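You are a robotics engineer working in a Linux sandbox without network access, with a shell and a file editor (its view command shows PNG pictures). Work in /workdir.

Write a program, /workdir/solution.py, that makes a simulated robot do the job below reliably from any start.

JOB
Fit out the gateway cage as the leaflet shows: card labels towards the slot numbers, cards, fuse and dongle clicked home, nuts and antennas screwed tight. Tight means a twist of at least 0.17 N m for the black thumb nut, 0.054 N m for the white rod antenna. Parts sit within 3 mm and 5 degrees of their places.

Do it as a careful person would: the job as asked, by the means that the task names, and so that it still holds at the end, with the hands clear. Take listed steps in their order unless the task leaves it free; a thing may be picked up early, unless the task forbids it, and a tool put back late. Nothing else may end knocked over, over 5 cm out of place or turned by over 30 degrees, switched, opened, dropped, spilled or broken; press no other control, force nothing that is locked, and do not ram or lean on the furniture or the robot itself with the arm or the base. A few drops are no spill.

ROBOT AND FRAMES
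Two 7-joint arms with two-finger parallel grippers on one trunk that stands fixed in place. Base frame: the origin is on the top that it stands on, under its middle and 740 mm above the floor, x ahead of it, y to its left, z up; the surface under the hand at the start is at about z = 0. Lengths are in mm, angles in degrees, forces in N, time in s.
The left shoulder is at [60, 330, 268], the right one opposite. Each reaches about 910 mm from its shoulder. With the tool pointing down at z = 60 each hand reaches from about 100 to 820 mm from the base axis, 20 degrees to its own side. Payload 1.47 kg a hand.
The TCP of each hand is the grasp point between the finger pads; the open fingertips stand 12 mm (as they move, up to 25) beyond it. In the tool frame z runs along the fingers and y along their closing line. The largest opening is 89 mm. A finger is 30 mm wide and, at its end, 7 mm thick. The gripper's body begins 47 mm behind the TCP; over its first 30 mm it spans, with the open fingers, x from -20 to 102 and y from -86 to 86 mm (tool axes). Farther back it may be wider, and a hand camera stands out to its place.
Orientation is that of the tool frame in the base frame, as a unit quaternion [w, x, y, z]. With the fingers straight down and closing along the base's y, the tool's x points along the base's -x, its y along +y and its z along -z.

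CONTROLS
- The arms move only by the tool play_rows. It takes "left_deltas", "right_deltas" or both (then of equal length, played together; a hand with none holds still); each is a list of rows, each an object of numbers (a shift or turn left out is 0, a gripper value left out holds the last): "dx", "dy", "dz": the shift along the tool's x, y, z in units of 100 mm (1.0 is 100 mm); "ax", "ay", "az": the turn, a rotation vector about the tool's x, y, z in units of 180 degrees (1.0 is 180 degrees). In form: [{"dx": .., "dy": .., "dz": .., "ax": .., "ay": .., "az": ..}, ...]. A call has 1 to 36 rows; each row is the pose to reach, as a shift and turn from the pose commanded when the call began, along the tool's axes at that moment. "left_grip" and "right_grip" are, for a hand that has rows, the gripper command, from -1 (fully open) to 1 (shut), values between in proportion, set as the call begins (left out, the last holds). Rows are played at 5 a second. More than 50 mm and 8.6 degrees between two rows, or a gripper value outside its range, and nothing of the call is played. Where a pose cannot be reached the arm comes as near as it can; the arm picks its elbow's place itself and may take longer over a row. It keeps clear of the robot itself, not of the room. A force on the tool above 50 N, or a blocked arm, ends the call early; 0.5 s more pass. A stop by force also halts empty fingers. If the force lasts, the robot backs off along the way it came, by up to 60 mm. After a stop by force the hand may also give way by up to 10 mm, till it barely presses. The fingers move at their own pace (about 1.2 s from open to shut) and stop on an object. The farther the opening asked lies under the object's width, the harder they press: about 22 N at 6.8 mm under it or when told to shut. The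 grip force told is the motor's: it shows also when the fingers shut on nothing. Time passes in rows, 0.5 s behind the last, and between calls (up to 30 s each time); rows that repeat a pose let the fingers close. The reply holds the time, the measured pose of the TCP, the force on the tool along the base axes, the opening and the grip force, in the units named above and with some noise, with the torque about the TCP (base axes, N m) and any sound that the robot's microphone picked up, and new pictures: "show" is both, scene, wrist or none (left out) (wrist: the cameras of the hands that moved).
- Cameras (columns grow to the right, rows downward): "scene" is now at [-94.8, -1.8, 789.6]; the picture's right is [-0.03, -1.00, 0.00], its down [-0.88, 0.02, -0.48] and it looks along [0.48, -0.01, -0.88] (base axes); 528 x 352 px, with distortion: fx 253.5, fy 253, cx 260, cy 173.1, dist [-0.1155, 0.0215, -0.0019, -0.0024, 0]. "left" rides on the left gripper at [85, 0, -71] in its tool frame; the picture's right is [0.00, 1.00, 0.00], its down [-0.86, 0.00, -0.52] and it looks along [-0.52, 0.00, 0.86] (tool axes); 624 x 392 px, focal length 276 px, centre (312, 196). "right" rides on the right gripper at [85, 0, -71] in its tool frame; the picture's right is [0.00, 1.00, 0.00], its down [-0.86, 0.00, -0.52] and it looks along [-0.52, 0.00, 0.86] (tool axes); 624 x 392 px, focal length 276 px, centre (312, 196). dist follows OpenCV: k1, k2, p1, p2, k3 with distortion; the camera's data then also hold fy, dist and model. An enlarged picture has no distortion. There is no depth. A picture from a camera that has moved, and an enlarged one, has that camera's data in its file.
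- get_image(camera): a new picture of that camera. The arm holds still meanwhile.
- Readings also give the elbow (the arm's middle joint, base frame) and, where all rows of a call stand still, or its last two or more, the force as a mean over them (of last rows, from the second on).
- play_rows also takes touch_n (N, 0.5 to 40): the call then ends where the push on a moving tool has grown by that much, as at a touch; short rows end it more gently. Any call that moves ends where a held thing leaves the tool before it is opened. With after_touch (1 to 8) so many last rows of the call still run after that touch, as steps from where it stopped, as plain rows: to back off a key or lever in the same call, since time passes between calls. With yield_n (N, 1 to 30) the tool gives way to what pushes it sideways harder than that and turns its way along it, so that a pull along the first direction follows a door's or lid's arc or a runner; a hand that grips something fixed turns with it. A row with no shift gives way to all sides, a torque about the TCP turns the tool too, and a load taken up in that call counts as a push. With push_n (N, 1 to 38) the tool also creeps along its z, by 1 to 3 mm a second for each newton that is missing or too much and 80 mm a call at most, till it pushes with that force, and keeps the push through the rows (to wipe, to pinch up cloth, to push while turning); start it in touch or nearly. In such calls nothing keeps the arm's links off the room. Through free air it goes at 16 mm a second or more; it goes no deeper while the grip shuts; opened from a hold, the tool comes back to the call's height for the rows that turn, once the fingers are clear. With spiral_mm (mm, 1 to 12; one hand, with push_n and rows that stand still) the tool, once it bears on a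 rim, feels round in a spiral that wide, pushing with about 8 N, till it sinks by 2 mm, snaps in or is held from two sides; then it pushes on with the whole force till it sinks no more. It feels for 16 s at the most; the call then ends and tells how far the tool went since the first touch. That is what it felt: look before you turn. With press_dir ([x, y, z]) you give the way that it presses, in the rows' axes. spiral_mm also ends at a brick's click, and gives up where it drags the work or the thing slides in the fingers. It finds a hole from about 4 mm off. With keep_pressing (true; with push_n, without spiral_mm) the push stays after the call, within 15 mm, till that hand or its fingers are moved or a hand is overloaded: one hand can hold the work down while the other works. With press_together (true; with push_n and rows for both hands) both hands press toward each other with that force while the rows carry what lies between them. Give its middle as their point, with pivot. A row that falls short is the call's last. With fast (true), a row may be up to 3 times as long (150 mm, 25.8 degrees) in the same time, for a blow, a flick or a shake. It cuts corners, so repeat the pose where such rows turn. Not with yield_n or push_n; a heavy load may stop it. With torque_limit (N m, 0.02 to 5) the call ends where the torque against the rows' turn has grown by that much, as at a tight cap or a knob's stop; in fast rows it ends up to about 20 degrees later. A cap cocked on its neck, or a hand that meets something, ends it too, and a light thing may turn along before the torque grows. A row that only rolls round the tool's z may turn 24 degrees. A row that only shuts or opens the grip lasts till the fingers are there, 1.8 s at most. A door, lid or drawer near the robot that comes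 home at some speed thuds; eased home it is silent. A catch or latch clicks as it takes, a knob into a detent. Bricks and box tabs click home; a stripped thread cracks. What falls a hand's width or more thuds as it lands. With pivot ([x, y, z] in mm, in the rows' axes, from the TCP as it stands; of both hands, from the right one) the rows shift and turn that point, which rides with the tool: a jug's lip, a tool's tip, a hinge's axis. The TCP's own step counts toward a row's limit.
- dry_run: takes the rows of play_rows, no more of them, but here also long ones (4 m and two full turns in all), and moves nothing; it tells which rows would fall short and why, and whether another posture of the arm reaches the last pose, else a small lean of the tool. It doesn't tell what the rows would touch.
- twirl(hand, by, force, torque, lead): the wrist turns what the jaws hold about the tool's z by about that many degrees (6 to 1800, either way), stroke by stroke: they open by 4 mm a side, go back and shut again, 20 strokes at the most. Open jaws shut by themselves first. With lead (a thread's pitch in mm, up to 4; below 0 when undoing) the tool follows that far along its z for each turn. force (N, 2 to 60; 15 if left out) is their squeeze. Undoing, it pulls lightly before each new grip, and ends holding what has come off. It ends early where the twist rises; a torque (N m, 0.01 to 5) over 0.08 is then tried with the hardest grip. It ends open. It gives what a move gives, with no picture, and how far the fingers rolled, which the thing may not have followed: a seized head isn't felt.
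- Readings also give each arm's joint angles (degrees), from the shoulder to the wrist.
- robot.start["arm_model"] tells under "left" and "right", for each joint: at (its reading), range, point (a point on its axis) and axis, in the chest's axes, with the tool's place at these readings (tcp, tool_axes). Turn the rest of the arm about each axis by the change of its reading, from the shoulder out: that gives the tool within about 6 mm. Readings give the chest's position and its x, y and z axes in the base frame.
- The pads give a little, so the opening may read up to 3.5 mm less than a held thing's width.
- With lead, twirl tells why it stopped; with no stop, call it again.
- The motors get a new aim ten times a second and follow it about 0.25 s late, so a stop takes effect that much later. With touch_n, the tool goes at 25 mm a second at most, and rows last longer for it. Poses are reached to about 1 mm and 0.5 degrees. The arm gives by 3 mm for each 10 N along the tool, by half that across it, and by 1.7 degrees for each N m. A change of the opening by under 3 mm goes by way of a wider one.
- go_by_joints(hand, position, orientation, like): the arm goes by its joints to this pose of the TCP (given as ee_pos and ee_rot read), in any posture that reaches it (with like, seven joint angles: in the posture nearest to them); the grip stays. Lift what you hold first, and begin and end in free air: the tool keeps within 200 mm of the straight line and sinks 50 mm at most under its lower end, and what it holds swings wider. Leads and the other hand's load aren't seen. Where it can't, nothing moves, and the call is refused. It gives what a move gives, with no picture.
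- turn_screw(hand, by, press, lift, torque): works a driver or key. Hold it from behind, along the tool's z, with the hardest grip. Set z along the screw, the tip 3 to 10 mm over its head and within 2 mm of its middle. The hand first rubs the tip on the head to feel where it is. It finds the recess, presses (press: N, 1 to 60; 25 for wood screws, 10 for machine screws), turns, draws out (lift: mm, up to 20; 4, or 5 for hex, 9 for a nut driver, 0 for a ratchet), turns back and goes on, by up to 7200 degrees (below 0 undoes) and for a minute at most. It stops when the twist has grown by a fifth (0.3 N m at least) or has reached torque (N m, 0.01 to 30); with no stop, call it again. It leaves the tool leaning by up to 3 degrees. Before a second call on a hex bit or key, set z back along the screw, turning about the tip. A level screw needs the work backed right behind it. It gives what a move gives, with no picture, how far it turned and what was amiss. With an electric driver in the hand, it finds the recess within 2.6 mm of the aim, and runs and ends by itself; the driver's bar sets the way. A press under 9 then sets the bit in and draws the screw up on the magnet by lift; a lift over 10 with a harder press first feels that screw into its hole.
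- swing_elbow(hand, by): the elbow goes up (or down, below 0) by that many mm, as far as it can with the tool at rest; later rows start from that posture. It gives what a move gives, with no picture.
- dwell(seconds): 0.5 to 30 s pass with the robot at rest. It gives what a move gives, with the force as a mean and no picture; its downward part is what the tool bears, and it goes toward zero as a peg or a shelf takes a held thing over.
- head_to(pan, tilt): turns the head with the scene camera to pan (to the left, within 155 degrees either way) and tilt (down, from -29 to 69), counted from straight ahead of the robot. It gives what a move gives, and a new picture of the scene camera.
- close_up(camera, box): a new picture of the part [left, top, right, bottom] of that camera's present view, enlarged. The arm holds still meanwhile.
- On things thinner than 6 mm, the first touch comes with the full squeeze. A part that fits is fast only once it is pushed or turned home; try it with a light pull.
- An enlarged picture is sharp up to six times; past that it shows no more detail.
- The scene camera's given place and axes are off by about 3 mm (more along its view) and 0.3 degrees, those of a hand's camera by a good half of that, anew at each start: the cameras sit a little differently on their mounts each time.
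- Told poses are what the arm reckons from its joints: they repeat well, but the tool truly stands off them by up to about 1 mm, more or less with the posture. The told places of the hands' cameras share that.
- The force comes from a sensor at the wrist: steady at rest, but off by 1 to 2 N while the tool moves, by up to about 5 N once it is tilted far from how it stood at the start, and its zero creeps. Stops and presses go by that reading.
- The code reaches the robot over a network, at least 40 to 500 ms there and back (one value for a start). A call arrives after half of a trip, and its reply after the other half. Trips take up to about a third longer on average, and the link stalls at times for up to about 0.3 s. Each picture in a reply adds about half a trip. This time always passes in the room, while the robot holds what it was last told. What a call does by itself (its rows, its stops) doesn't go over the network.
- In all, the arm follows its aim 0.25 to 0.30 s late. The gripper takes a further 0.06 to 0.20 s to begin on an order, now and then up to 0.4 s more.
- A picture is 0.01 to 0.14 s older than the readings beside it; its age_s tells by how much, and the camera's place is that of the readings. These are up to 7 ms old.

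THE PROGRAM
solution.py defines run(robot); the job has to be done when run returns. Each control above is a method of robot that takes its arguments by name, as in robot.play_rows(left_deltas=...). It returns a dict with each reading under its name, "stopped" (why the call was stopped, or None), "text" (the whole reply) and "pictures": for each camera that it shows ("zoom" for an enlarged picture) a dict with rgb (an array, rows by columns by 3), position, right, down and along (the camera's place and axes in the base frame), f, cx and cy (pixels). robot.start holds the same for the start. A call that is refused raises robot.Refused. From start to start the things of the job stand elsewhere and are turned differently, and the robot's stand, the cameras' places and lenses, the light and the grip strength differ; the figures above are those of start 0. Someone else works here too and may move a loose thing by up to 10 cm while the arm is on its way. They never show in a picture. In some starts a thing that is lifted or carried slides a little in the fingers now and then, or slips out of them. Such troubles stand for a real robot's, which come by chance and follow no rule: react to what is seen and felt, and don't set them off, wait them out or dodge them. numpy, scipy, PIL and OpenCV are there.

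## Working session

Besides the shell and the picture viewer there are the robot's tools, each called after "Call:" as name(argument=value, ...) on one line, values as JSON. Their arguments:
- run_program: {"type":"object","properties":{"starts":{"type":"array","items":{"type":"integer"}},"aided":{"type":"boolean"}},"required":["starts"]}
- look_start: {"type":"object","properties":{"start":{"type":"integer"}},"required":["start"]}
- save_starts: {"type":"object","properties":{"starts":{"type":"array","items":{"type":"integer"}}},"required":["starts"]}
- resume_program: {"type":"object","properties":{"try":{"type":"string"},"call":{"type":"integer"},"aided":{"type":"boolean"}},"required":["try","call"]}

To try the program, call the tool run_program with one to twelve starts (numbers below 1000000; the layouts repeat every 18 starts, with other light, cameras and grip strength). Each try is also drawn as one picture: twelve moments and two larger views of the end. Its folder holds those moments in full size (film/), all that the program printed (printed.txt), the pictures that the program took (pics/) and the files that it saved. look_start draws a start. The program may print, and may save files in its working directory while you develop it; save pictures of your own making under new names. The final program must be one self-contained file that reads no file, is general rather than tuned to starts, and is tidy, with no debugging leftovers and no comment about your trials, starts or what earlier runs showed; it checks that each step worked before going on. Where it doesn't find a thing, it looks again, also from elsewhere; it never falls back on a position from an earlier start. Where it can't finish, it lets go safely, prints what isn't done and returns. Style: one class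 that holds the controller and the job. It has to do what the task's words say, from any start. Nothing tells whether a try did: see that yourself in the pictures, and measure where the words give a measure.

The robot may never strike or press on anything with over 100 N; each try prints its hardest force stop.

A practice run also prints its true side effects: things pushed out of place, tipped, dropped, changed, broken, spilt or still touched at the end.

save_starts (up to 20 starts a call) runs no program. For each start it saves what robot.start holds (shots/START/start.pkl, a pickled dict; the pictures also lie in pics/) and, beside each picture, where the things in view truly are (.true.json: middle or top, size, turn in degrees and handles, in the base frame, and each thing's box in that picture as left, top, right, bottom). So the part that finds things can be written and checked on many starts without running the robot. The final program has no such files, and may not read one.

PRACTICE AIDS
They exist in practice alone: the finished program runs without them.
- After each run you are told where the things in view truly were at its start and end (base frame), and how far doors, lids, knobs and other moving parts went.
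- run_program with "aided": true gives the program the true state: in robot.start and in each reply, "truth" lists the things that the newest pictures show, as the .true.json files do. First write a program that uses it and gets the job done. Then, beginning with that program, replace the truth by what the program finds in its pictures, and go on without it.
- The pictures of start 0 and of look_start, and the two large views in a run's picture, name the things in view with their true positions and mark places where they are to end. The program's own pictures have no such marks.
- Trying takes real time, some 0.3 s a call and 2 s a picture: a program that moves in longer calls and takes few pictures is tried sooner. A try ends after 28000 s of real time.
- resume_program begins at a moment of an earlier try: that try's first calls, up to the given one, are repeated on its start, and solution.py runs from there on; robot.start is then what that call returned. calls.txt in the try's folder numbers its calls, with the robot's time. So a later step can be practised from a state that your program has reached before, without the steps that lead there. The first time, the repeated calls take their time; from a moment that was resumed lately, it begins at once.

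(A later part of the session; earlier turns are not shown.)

Call:
run_program(starts=[0,1,8,9,10,11,12,13,14,15], aided=true)

```text
start 0: the program ran to its end; ended at 3639 s after 2048 calls; force stops 0; side effects: cc tray l tipped; picture: runs/021_start0/film.png
truly, at the start (base frame, mm): gateway cage middle [336.0, -60.0, 51.0], turned -90.0 degrees; white dust filter middle [408.0, -421.0, 48.0], turned -90.0 degrees; fan cassette middle [397.0, -336.0, 48.0], turned -36.0 degrees; lock bar middle [264.0, 224.0, 16.0], turned -90.0 degrees; red supply card middle [408.0, 185.0, 48.0], turned -90.0 degrees; green input card middle [206.0, -186.0, 12.0], turned 167.0 degrees; yellow radio card middle [489.0, 351.0, 49.0], turned 133.0 degrees; black logic card middle [429.0, -201.0, 38.0], turned -89.0 degrees; green input card middle [359.0, 130.0, 48.0], turned -73.0 degrees; blue network card middle [485.0, 60.0, 12.0], turned -25.0 degrees; orange radio card middle [408.0, 224.0, 48.0], turned -90.0 degrees; black thumb nut middle [189.0, -48.0, 9.0], turned -115.0 degrees; black thumb nut middle [163.0, 206.0, 9.0], turned 164.0 degrees; brown fuse carrier middle [486.0, -75.0, 17.0], turned -39.0 degrees; purple licence dongle middle [286.0, -370.0, 26.0], turned -90.0 degrees; white rod antenna middle [286.0, -265.0, 36.0], turned -90.0 degrees
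truly, at the end (base frame, mm): gateway cage middle [336.0, -60.0, 51.0], turned -90.0 degrees; white dust filter middle [336.0, 36.0, 54.0], turned 90.0 degrees; fan cassette middle [336.0, 17.0, 54.0], turned 90.0 degrees; lock bar middle [255.0, 204.0, 5.0], turned -128.0 degrees; red supply card middle [336.0, -9.0, 54.0], turned -90.0 degrees; green input card middle [336.0, -33.0, 54.0], turned -90.0 degrees; yellow radio card middle [126.0, -130.0, 45.0], turned 167.0 degrees; black logic card middle [336.0, -81.0, 54.0], turned -90.0 degrees; blue network card middle [479.0, 66.0, 8.0], turned 154.0 degrees; black thumb nut middle [196.0, -42.0, 9.0], turned -155.0 degrees; purple licence dongle middle [286.0, -370.0, 26.0], turned -90.0 degrees; white rod antenna middle [286.0, -265.0, 36.0], turned -90.0 degrees; white rod antenna middle [286.0, -315.0, 36.0], turned -90.0 degrees
not done: yellow card of slot 3, orange card of slot 7, blue

start 1: the program ran to its end; ended at 2085 s after 1054 calls; force stops 0; side effects: none; picture: runs/021_start1/film.png
truly, at the start (base frame, mm): gateway cage middle [336.0, -160.0, 51.0], turned -90.0 degrees; white dust filter middle [408.0, -521.0, 48.0], turned -90.0 degrees; fan cassette middle [491.0, -219.0, 44.0], turned -32.0 degrees; lock bar middle [264.0, 125.0, 16.0], turned -90.0 degrees; red supply card middle [458.0, -47.0, 12.0], turned -130.0 degrees; green input card middle [202.0, -285.0, 8.0], turned -81.0 degrees; yellow radio card middle [414.0, 311.0, 10.0], turned 92.0 degrees; black logic card middle [233.0, -561.0, 15.0], turned -81.0 degrees; green input card middle [109.0, 124.0, 8.0], turned -25.0 degrees; blue network card middle [408.0, 45.0, 48.0], turned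 -90.0 degrees; orange radio card middle [408.0, 125.0, 48.0], turned -90.0 degrees; black thumb nut middle [231.0, -38.0, 9.0], turned 138.0 degrees; black thumb nut middle [180.0, -31.0, 9.0], turned -22.0 degrees; brown fuse carrier middle [359.0, -300.0, 7.0], turned 178.0 degrees; purple licence dongle middle [286.0, -470.0, 26.0], turned -90.0 degrees; white rod antenna middle [286.0, -365.0, 36.0], turned -90.0 degrees
truly, at the end (base frame, mm): gateway cage middle [336.0, -160.0, 51.0], turned -90.0 degrees; white dust filter middle [336.0, -62.0, 54.0], turned 90.0 degrees; fan cassette middle [336.0, -83.0, 54.0], turned -90.0 degrees; lock bar middle [289.0, -159.0, 85.0], turned -90.0 degrees; red supply card middle [336.0, -109.0, 54.0], turned -90.0 degrees; green input card middle [336.0, -133.0, 54.0], turned -90.0 degrees; yellow radio card middle [336.0, -157.0, 54.0], turned -90.0 degrees; black logic card middle [336.0, -180.0, 54.0], turned -90.0 degrees; green input card middle [336.0, -205.0, 54.0], turned -90.0 degrees; blue network card middle [336.0, -229.0, 54.0], turned -90.0 degrees; orange radio card middle [336.0, -253.0, 54.0], turned -90.0 degrees; black thumb nut middle [289.0, -274.0, 98.0], turned -16.0 degrees; black thumb nut middle [289.0, -45.0, 98.0], turned -49.0 degrees; brown fuse carrier middle [376.0, -109.0, 98.0], turned -180.0 degrees; purple licence dongle middle [376.0, -180.0, 104.0], turned -88.0 degrees; white rod antenna middle [376.0, -253.0, 116.0], turned -61.0 degrees
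the cage is fitted out

start 8: the program ran to its end; ended at 2569 s after 1165 calls; force stops 0; side effects: none; picture: runs/021_start8/film.png
truly, at the start (base frame, mm): gateway cage middle [319.0, -71.0, 51.0], turned 79.0 degrees; white dust filter middle [416.0, -416.0, 48.0], turned -90.0 degrees; fan cassette middle [416.0, -360.0, 48.0], turned -90.0 degrees; lock bar middle [264.0, 225.0, 16.0], turned -90.0 degrees; red supply card middle [408.0, 185.0, 48.0], turned -90.0 degrees; green input card middle [290.0, -297.0, 19.0], turned 2.0 degrees; yellow radio card middle [327.0, 159.0, 42.0], turned 176.0 degrees; black logic card middle [263.0, -504.0, 15.0], turned -90.0 degrees; green input card middle [593.0, 217.0, 8.0], turned 5.0 degrees; blue network card middle [408.0, 145.0, 48.0], turned -90.0 degrees; orange radio card middle [408.0, 225.0, 48.0], turned -90.0 degrees; black thumb nut middle [158.0, 195.0, 9.0], turned 145.0 degrees; black thumb nut middle [440.0, 79.0, 9.0], turned 145.0 degrees; brown fuse carrier middle [513.0, -428.0, 7.0], turned 92.0 degrees; purple licence dongle middle [294.0, -364.0, 26.0], turned -90.0 degrees; white rod antenna middle [329.0, -257.0, 10.0], turned -88.0 degrees
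truly, at the end (base frame, mm): gateway cage middle [319.0, -71.0, 51.0], turned 79.0 degrees; white dust filter middle [301.0, -166.0, 54.0], turned 79.0 degrees; fan cassette middle [305.0, -147.0, 54.0], turned 79.0 degrees; lock bar middle [365.0, -80.0, 85.0], turned -101.0 degrees; red supply card middle [310.0, -121.0, 54.0], turned 79.0 degrees; green input card middle [328.0, -27.0, 54.0], turned 79.0 degrees; yellow radio card middle [319.0, -74.0, 54.0], turned 79.0 degrees; black logic card middle [323.0, -51.0, 54.0], turned 79.0 degrees; green input card middle [314.0, -98.0, 54.0], turned 79.0 degrees; blue network card middle [332.0, -3.0, 54.0], turned 79.0 degrees; orange radio card middle [337.0, 20.0, 54.0], turned 79.0 degrees; black thumb nut middle [344.0, -192.0, 98.0], turned 11.0 degrees; black thumb nut middle [387.0, 33.0, 98.0], turned 34.0 degrees; brown fuse carrier middle [271.0, -114.0, 97.0], turned 138.0 degrees; purple licence dongle middle [284.0, -43.0, 102.0], turned -102.0 degrees; white rod antenna middle [298.0, 28.0, 116.0], turned 89.0 degrees
the cage is fitted out

start 9: the program ran to its end; ended at 3064 s after 1782 calls; force stops 2, the hardest at 50 N; side effects: cc radio was dropped, not set down; picture: runs/021_start9/film.png
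truly, at the start (base frame, mm): gateway cage middle [336.0, -160.0, 51.0], turned -90.0 degrees; white dust filter middle [408.0, -521.0, 48.0], turned -90.0 degrees; fan cassette middle [149.0, -439.0, 44.0], turned -22.0 degrees; lock bar middle [264.0, 125.0, 16.0], turned -90.0 degrees; red supply card middle [408.0, 84.0, 48.0], turned -91.0 degrees; green input card middle [453.0, -161.0, 8.0], turned 177.0 degrees; yellow radio card middle [492.0, 252.0, 49.0], turned -47.0 degrees; black logic card middle [217.0, -114.0, 8.0], turned -16.0 degrees; green input card middle [409.0, 164.0, 48.0], turned -91.0 degrees; blue network card middle [246.0, 35.0, 20.0], turned 180.0 degrees; orange radio card middle [626.0, 118.0, 8.0], turned -1.0 degrees; black thumb nut middle [316.0, 50.0, 13.0], turned 20.0 degrees; black thumb nut middle [160.0, 25.0, 9.0], turned 77.0 degrees; brown fuse carrier middle [419.0, -301.0, 17.0], turned 107.0 degrees; purple licence dongle middle [286.0, -470.0, 26.0], turned -90.0 degrees; white rod antenna middle [286.0, -365.0, 36.0], turned -90.0 degrees
truly, at the end (base frame, mm): gateway cage middle [335.0, -162.0, 51.0], turned -90.0 degrees; white dust filter middle [335.0, -65.0, 54.0], turned 90.0 degrees; fan cassette middle [335.0, -85.0, 54.0], turned 90.0 degrees; lock bar middle [146.0, 86.0, 5.0], turned -59.0 degrees; red supply card middle [334.0, -112.0, 54.0], turned -90.0 degrees; green input card middle [453.0, -161.0, 8.0], turned 177.0 degrees; yellow radio card middle [268.0, -39.0, 123.0], turned -153.0 degrees; black logic card middle [335.0, -183.0, 54.0], turned -90.0 degrees; green input card middle [335.0, -136.0, 54.0], turned -90.0 degrees; blue network card middle [260.0, 34.0, 8.0], turned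 139.0 degrees; orange radio card middle [463.0, 136.0, 8.0], turned -89.0 degrees; black thumb nut middle [335.0, 124.0, 9.0], turned -24.0 degrees; brown fuse carrier middle [419.0, -301.0, 17.0], turned 107.0 degrees; purple licence dongle middle [286.0, -470.0, 26.0], turned -90.0 degrees; white rod antenna middle [286.0, -365.0, 36.0], turned -90.0 degrees; white rod antenna middle [286.0, -415.0, 36.0], turned -90.0 degrees
not done: yellow card of slot 3, orange card of slot 7, blue

start 10: the program ran to its end; ended at 2712 s after 1123 calls; force stops 0; side effects: none; picture: runs/021_start10/film.png
truly, at the start (base frame, mm): gateway cage middle [336.0, -60.0, 51.0], turned -90.0 degrees; white dust filter middle [408.0, -421.0, 48.0], turned -90.0 degrees; fan cassette middle [408.0, -365.0, 48.0], turned -90.0 degrees; lock bar middle [264.0, 225.0, 16.0], turned -90.0 degrees; red supply card middle [417.0, 269.0, 28.0], turned 167.0 degrees; green input card middle [66.0, -179.0, 8.0], turned 165.0 degrees; yellow radio card middle [199.0, 174.0, 12.0], turned -160.0 degrees; black logic card middle [408.0, -309.0, 48.0], turned -90.0 degrees; green input card middle [405.0, 364.0, 11.0], turned 87.0 degrees; blue network card middle [179.0, -24.0, 8.0], turned 155.0 degrees; orange radio card middle [483.0, -123.0, 8.0], turned -164.0 degrees; black thumb nut middle [605.0, 188.0, 9.0], turned 79.0 degrees; black thumb nut middle [463.0, -34.0, 9.0], turned -92.0 degrees; brown fuse carrier middle [321.0, -361.0, 21.0], turned 36.0 degrees; purple licence dongle middle [286.0, -370.0, 26.0], turned -90.0 degrees; white rod antenna middle [286.0, -265.0, 36.0], turned -90.0 degrees
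truly, at the end (base frame, mm): gateway cage middle [336.0, -60.0, 51.0], turned -90.0 degrees; white dust filter middle [335.0, 37.0, 54.0], turned 90.0 degrees; fan cassette middle [336.0, 17.0, 54.0], turned -90.0 degrees; lock bar middle [289.0, -60.0, 85.0], turned -90.0 degrees; red supply card middle [336.0, -9.0, 54.0], turned -90.0 degrees; green input card middle [336.0, -33.0, 54.0], turned -90.0 degrees; yellow radio card middle [336.0, -57.0, 54.0], turned -90.0 degrees; black logic card middle [336.0, -81.0, 54.0], turned -90.0 degrees; green input card middle [336.0, -105.0, 54.0], turned -90.0 degrees; blue network card middle [336.0, -129.0, 54.0], turned -90.0 degrees; orange radio card middle [336.0, -153.0, 54.0], turned -90.0 degrees; black thumb nut middle [289.0, 55.0, 98.0], turned -10.0 degrees; black thumb nut middle [289.0, -174.0, 98.0], turned 172.0 degrees; brown fuse carrier middle [376.0, -9.0, 97.0], turned 126.0 degrees; purple licence dongle middle [376.0, -81.0, 104.0], turned 91.0 degrees; white rod antenna middle [376.0, -57.0, 116.0], turned -97.0 degrees
the cage is fitted out

start 11: the program ran to its end; ended at 1896 s after 1233 calls; force stops 0; side effects: none; picture: runs/021_start11/film.png
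truly, at the start (base frame, mm): gateway cage middle [247.0, 28.0, 51.0], turned -3.0 degrees; white dust filter middle [358.0, -371.0, 48.0], turned -90.0 degrees; fan cassette middle [387.0, -252.0, 48.0], turned 8.0 degrees; lock bar middle [214.0, 275.0, 16.0], turned -90.0 degrees; red supply card middle [358.0, 235.0, 48.0], turned -90.0 degrees; green input card middle [434.0, -123.0, 8.0], turned -80.0 degrees; yellow radio card middle [603.0, 275.0, 8.0], turned -33.0 degrees; black logic card middle [153.0, -164.0, 12.0], turned 136.0 degrees; green input card middle [455.0, 81.0, 8.0], turned 0.0 degrees; blue network card middle [281.0, 291.0, 44.0], turned -17.0 degrees; orange radio card middle [358.0, 274.0, 48.0], turned -90.0 degrees; black thumb nut middle [74.0, 146.0, 9.0], turned 120.0 degrees; black thumb nut middle [148.0, 199.0, 9.0], turned -1.0 degrees; purple licence dongle middle [236.0, -320.0, 26.0], turned -90.0 degrees; white rod antenna middle [236.0, -215.0, 36.0], turned -90.0 degrees; white rod antenna middle [236.0, -265.0, 36.0], turned -90.0 degrees
truly, at the end (base frame, mm): gateway cage middle [246.0, 28.0, 51.0], turned -3.0 degrees; white dust filter middle [150.0, 33.0, 54.0], turned -3.0 degrees; fan cassette middle [169.0, 32.0, 54.0], turned -3.0 degrees; lock bar middle [243.0, -18.0, 85.0], turned 177.0 degrees; red supply card middle [196.0, 31.0, 54.0], turned -3.0 degrees; green input card middle [292.0, 26.0, 54.0], turned -3.0 degrees; yellow radio card middle [244.0, 28.0, 54.0], turned -3.0 degrees; black logic card middle [268.0, 27.0, 54.0], turned -3.0 degrees; green input card middle [220.0, 29.0, 54.0], turned -3.0 degrees; blue network card middle [315.0, 25.0, 54.0], turned -3.0 degrees; orange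 radio card middle [339.0, 23.0, 54.0], turned -3.0 degrees; black thumb nut middle [74.0, 146.0, 9.0], turned 120.0 degrees; black thumb nut middle [486.0, 394.0, 9.0], turned -169.0 degrees; purple licence dongle middle [236.0, -320.0, 26.0], turned -90.0 degrees; white rod antenna middle [236.0, -215.0, 36.0], turned -90.0 degrees; white rod antenna middle [236.0, -265.0, 36.0], turned -90.0 degrees
not done: nut 1, nut 2, fuse, dongle, antenna of slot 3, ant

start 12: the program ran to its end; ended at 2574 s after 1067 calls; force stops 0; side effects: none; picture: runs/021_start12/film.png
truly, at the start (base frame, mm): gateway cage middle [336.0, -60.0, 51.0], turned -90.0 degrees; white dust filter middle [403.0, -419.0, 48.0], turned -91.0 degrees; fan cassette middle [198.0, -168.0, 44.0], turned -73.0 degrees; lock bar middle [264.0, 225.0, 16.0], turned -90.0 degrees; red supply card middle [408.0, 185.0, 48.0], turned -90.0 degrees; green input card middle [530.0, -317.0, 12.0], turned 26.0 degrees; yellow radio card middle [205.0, 269.0, 12.0], turned -171.0 degrees; black logic card middle [441.0, -342.0, 48.0], turned -11.0 degrees; green input card middle [417.0, 419.0, 10.0], turned 80.0 degrees; blue network card middle [223.0, 52.0, 8.0], turned 171.0 degrees; orange radio card middle [474.0, -13.0, 8.0], turned 162.0 degrees; black thumb nut middle [300.0, 366.0, 9.0], turned 98.0 degrees; black thumb nut middle [190.0, -98.0, 9.0], turned -138.0 degrees; brown fuse carrier middle [247.0, -473.0, 17.0], turned 83.0 degrees; purple licence dongle middle [282.0, -365.0, 26.0], turned -91.0 degrees; white rod antenna middle [284.0, -260.0, 36.0], turned -91.0 degrees
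truly, at the end (base frame, mm): gateway cage middle [336.0, -60.0, 51.0], turned -90.0 degrees; white dust filter middle [335.0, 37.0, 54.0], turned 90.0 degrees; fan cassette middle [336.0, 17.0, 54.0], turned -90.0 degrees; lock bar middle [289.0, -60.0, 85.0], turned -89.0 degrees; red supply card middle [335.0, -9.0, 54.0], turned -90.0 degrees; green input card middle [336.0, -105.0, 54.0], turned -90.0 degrees; yellow radio card middle [335.0, -57.0, 54.0], turned -90.0 degrees; black logic card middle [336.0, -81.0, 54.0], turned -90.0 degrees; green input card middle [335.0, -33.0, 54.0], turned -90.0 degrees; blue network card middle [336.0, -129.0, 54.0], turned -90.0 degrees; orange radio card middle [336.0, -153.0, 54.0], turned -90.0 degrees; black thumb nut middle [288.0, 55.0, 98.0], turned -18.0 degrees; black thumb nut middle [289.0, -174.0, 98.0], turned 110.0 degrees; brown fuse carrier middle [375.0, -9.0, 97.0], turned 129.0 degrees; purple licence dongle middle [376.0, -80.0, 102.0], turned -91.0 degrees; white rod antenna middle [376.0, -153.0, 116.0], turned -62.0 degrees
the cage is fitted out

start 13: the program ran to its end; ended at 2374 s after 1158 calls; force stops 0; side effects: none; picture: runs/021_start13/film.png
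truly, at the start (base frame, mm): gateway cage middle [336.0, 240.0, 51.0], turned -90.0 degrees; white dust filter middle [408.0, -121.0, 48.0], turned -90.0 degrees; fan cassette middle [379.0, -224.0, 44.0], turned -83.0 degrees; lock bar middle [264.0, 525.0, 16.0], turned -90.0 degrees; red supply card middle [480.0, 189.0, 8.0], turned 151.0 degrees; green input card middle [178.0, 136.0, 8.0], turned -116.0 degrees; yellow radio card middle [434.0, 589.0, 28.0], turned 5.0 degrees; black logic card middle [153.0, -28.0, 8.0], turned -162.0 degrees; blue network card middle [408.0, 445.0, 48.0], turned -90.0 degrees; orange radio card middle [408.0, 525.0, 48.0], turned -90.0 degrees; black thumb nut middle [348.0, 390.0, 9.0], turned -104.0 degrees; black thumb nut middle [512.0, 362.0, 9.0], turned -48.0 degrees; brown fuse carrier middle [395.0, 84.0, 17.0], turned -167.0 degrees; purple licence dongle middle [286.0, -70.0, 26.0], turned -90.0 degrees; white rod antenna middle [286.0, 35.0, 36.0], turned -90.0 degrees; white rod antenna middle [286.0, -15.0, 36.0], turned -90.0 degrees
truly, at the end (base frame, mm): gateway cage middle [336.0, 240.0, 51.0], turned -90.0 degrees; white dust filter middle [336.0, 337.0, 54.0], turned 90.0 degrees; fan cassette middle [336.0, 317.0, 54.0], turned 90.0 degrees; lock bar middle [288.0, 241.0, 85.0], turned 90.0 degrees; red supply card middle [336.0, 291.0, 54.0], turned -90.0 degrees; green input card middle [336.0, 195.0, 54.0], turned -90.0 degrees; yellow radio card middle [336.0, 243.0, 54.0], turned -90.0 degrees; black logic card middle [336.0, 219.0, 54.0], turned -90.0 degrees; green input card middle [336.0, 267.0, 54.0], turned -90.0 degrees; blue network card middle [336.0, 171.0, 54.0], turned -90.0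 degrees; orange radio card middle [336.0, 147.0, 54.0], turned -90.0 degrees; black thumb nut middle [289.0, 126.0, 98.0], turned 127.0 degrees; black thumb nut middle [289.0, 355.0, 98.0], turned 178.0 degrees; brown fuse carrier middle [376.0, 291.0, 98.0], turned -165.0 degrees; purple licence dongle middle [375.0, 219.0, 104.0], turned -89.0 degrees; white rod antenna middle [376.0, 243.0, 116.0], turned -19.0 degrees
the cage is fitted out

start 14: the program ran to its end; ended at 2331 s after 1207 calls; force stops 0; side effects: none; picture: runs/021_start14/film.png
truly, at the start (base frame, mm): gateway cage middle [305.0, -44.0, 51.0], turned -78.0 degrees; white dust filter middle [408.0, -421.0, 48.0], turned -90.0 degrees; fan cassette middle [191.0, -512.0, 44.0], turned 97.0 degrees; lock bar middle [253.0, 234.0, 16.0], turned -90.0 degrees; red supply card middle [397.0, 193.0, 48.0], turned -90.0 degrees; green input card middle [419.0, -320.0, 24.0], turned -174.0 degrees; yellow radio card middle [397.0, 313.0, 48.0], turned -90.0 degrees; black logic card middle [474.0, -105.0, 17.0], turned 72.0 degrees; green input card middle [397.0, 273.0, 48.0], turned -90.0 degrees; blue network card middle [396.0, 153.0, 48.0], turned -90.0 degrees; orange radio card middle [397.0, 233.0, 48.0], turned -90.0 degrees; black thumb nut middle [207.0, 315.0, 9.0], turned -32.0 degrees; brown fuse carrier middle [145.0, -254.0, 17.0], turned -80.0 degrees; purple licence dongle middle [286.0, -370.0, 26.0], turned -90.0 degrees; white rod antenna middle [286.0, -265.0, 36.0], turned -90.0 degrees; white rod antenna middle [286.0, -315.0, 36.0], turned -90.0 degrees
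truly, at the end (base frame, mm): gateway cage middle [305.0, -44.0, 51.0], turned -78.0 degrees; white dust filter middle [284.0, 50.0, 54.0], turned 102.0 degrees; fan cassette middle [288.0, 31.0, 54.0], turned -78.0 degrees; lock bar middle [259.0, -53.0, 85.0], turned -78.0 degrees; red supply card middle [294.0, 6.0, 54.0], turned -78.0 degrees; green input card middle [314.0, -88.0, 54.0], turned -78.0 degrees; yellow radio card middle [304.0, -41.0, 54.0], turned -78.0 degrees; black logic card middle [309.0, -65.0, 54.0], turned -78.0 degrees; green input card middle [299.0, -18.0, 54.0], turned -78.0 degrees; blue network card middle [319.0, -112.0, 54.0], turned -78.0 degrees; orange radio card middle [324.0, -135.0, 54.0], turned -78.0 degrees; black thumb nut middle [235.0, 58.0, 98.0], turned -133.0 degrees; black thumb nut middle [283.0, -166.0, 98.0], turned 103.0 degrees; brown fuse carrier middle [333.0, 14.0, 97.0], turned -146.0 degrees; purple licence dongle middle [348.0, -56.0, 103.0], turned -78.0 degrees; white rod antenna middle [343.0, -33.0, 116.0], turned -18.0 degrees
the cage is fitted out

start 15: the program ran to its end; ended at 2183 s after 1048 calls; force stops 0; side effects: none; picture: runs/021_start15/film.png
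truly, at the start (base frame, mm): gateway cage middle [366.0, 125.0, 51.0], turned -88.0 degrees; white dust filter middle [408.0, -221.0, 48.0], turned -90.0 degrees; fan cassette middle [111.0, -97.0, 44.0], turned 137.0 degrees; lock bar middle [264.0, 425.0, 16.0], turned -90.0 degrees; green input card middle [195.0, -252.0, 12.0], turned -110.0 degrees; yellow radio card middle [391.0, 316.0, 29.0], turned -32.0 degrees; black logic card middle [223.0, 38.0, 8.0], turned -160.0 degrees; green input card middle [476.0, 195.0, 8.0], turned 16.0 degrees; blue network card middle [251.0, 234.0, 8.0], turned 176.0 degrees; orange radio card middle [408.0, 425.0, 48.0], turned -90.0 degrees; black thumb nut middle [310.0, 487.0, 13.0], turned -67.0 degrees; black thumb nut middle [265.0, 135.0, 9.0], turned -16.0 degrees; brown fuse carrier middle [401.0, -44.0, 21.0], turned 103.0 degrees; purple licence dongle middle [286.0, -170.0, 26.0], turned -90.0 degrees; white rod antenna middle [286.0, -65.0, 36.0], turned -90.0 degrees; white rod antenna middle [286.0, -115.0, 36.0], turned -90.0 degrees
truly, at the end (base frame, mm): gateway cage middle [366.0, 125.0, 51.0], turned -88.0 degrees; white dust filter middle [364.0, 222.0, 54.0], turned -89.0 degrees; fan cassette middle [364.0, 202.0, 54.0], turned -88.0 degrees; lock bar middle [320.0, 123.0, 85.0], turned 92.0 degrees; red supply card middle [365.0, 176.0, 54.0], turned -88.0 degrees; green input card middle [367.0, 80.0, 54.0], turned -89.0 degrees; yellow radio card middle [366.0, 128.0, 54.0], turned -89.0 degrees; black logic card middle [367.0, 104.0, 54.0], turned -88.0 degrees; green input card middle [366.0, 152.0, 54.0], turned -88.0 degrees; blue network card middle [368.0, 56.0, 54.0], turned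 -88.0 degrees; orange radio card middle [369.0, 32.0, 54.0], turned -88.0 degrees; black thumb nut middle [322.0, 9.0, 98.0], turned 107.0 degrees; black thumb nut middle [316.0, 238.0, 98.0], turned -35.0 degrees; brown fuse carrier middle [405.0, 178.0, 98.0], turned 135.0 degrees; purple licence dongle middle [407.0, 105.0, 103.0], turned -89.0 degrees; white rod antenna middle [406.0, 129.0, 116.0], turned -55.0 degrees
the cage is fitted out
```

```bash
cd /workdir; ls; wc -l src/*
```

```text
data
dev
lg.sh
mk.py
mk2.py
mont.py
pics
py.sh
res.sh
runs
shots
solution.py
src
start0
t1.py
v
   191 src/00_head.py
    91 src/05_shapes.py
    61 src/06_things.py
   230 src/07_views.py
   230 src/08_search.py
   112 src/09_grasps.py
    47 src/10_class.py
   251 src/20_motion.py
   212 src/30_looking.py
   278 src/40_handling.py
   201 src/50_fitting.py
  1904 total
```

```bash
cd /workdir; for n in 0 9 11; do echo "=== $n"; grep -E "SAY|CURVE" runs/021_start$n/log.txt | grep -v "is fitted" | cut -c1-220 | head -50; done
```

```text
=== 0
410 723 SAY the yellow card of slot 3 slipped out of the fingers
439 780 SAY the yellow card of slot 3 has to be grasped anew
440 784 SAY the yellow card of slot 3 slipped out of the fingers
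492 861 SAY the yellow card of slot 3 has to be grasped anew
493 865 SAY the yellow card of slot 3 slipped out of the fingers
825 1450 SAY the yellow card of slot 3 isn't to be seen
976 1707 SAY the yellow card of slot 3 isn't to be seen
1160 2027 SAY the yellow card of slot 3 isn't to be seen
1333 2328 SAY the yellow card of slot 3 isn't to be seen
1611 2824 SAY the yellow card of slot 3 isn't to be seen
1754 3088 SAY the yellow card of slot 3 isn't to be seen
1895 3345 SAY the yellow card of slot 3 isn't to be seen
2047 3634 SAY the yellow card of slot 3 isn't to be seen
2048 3638 SAY not done: yellow card of slot 3, orange card of slot 7, blue card of slot 6, green card of slot 5, lock bar, nut 1, nut 2, fuse, dongle, antenna of slot 3, antenna of slot 7
=== 9
407 666 SAY the yellow card of slot 3 slipped out of the fingers
565 940 SAY the yellow card of slot 3 slipped out of the fingers
609 1008 SAY the yellow card of slot 3 slipped out of the fingers
741 1238 SAY the yellow card of slot 3 slipped out of the fingers
910 1526 SAY the yellow card of slot 3 slipped out of the fingers
976 1637 SAY the cage isn't where it was
977 1640 SAY the yellow card of slot 3 slipped out of the fingers
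1147 1932 SAY the yellow card of slot 3 slipped out of the fingers
1148 1933 SAY a move was stopped: stopped in row 1 (right hand): the held thing left the tool; the commanded pose is now the measured one
1326 2236 SAY the yellow card of slot 3 didn't go home
1487 2516 SAY the yellow card of slot 3 isn't to be seen
1637 2790 SAY the yellow card of slot 3 isn't to be seen
1781 3059 SAY the yellow card of slot 3 isn't to be seen
1782 3064 SAY not done: yellow card of slot 3, orange card of slot 7, blue card of slot 6, green card of slot 5, lock bar, nut 1, nut 2, fuse, dongle, antenna of slot 3, antenna of slot 7
=== 11
769 1130 SAY the nut 1 has to be grasped anew
795 1181 SAY the nut 1 has to be grasped anew
822 1228 SAY the nut 1 has to be grasped anew
940 1400 SAY the nut 1 has to be grasped anew
966 1447 SAY the nut 1 has to be grasped anew
992 1493 SAY the nut 1 has to be grasped anew
1019 1542 SAY the nut 1 has to be grasped anew
1150 1742 SAY the nut 1 has to be grasped anew
1175 1787 SAY the nut 1 has to be grasped anew
1200 1833 SAY the nut 1 has to be grasped anew
1226 1879 SAY the nut 1 has to be grasped anew
1233 1896 SAY not done: nut 1, nut 2, fuse, dongle, antenna of slot 3, antenna of slot 7
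```

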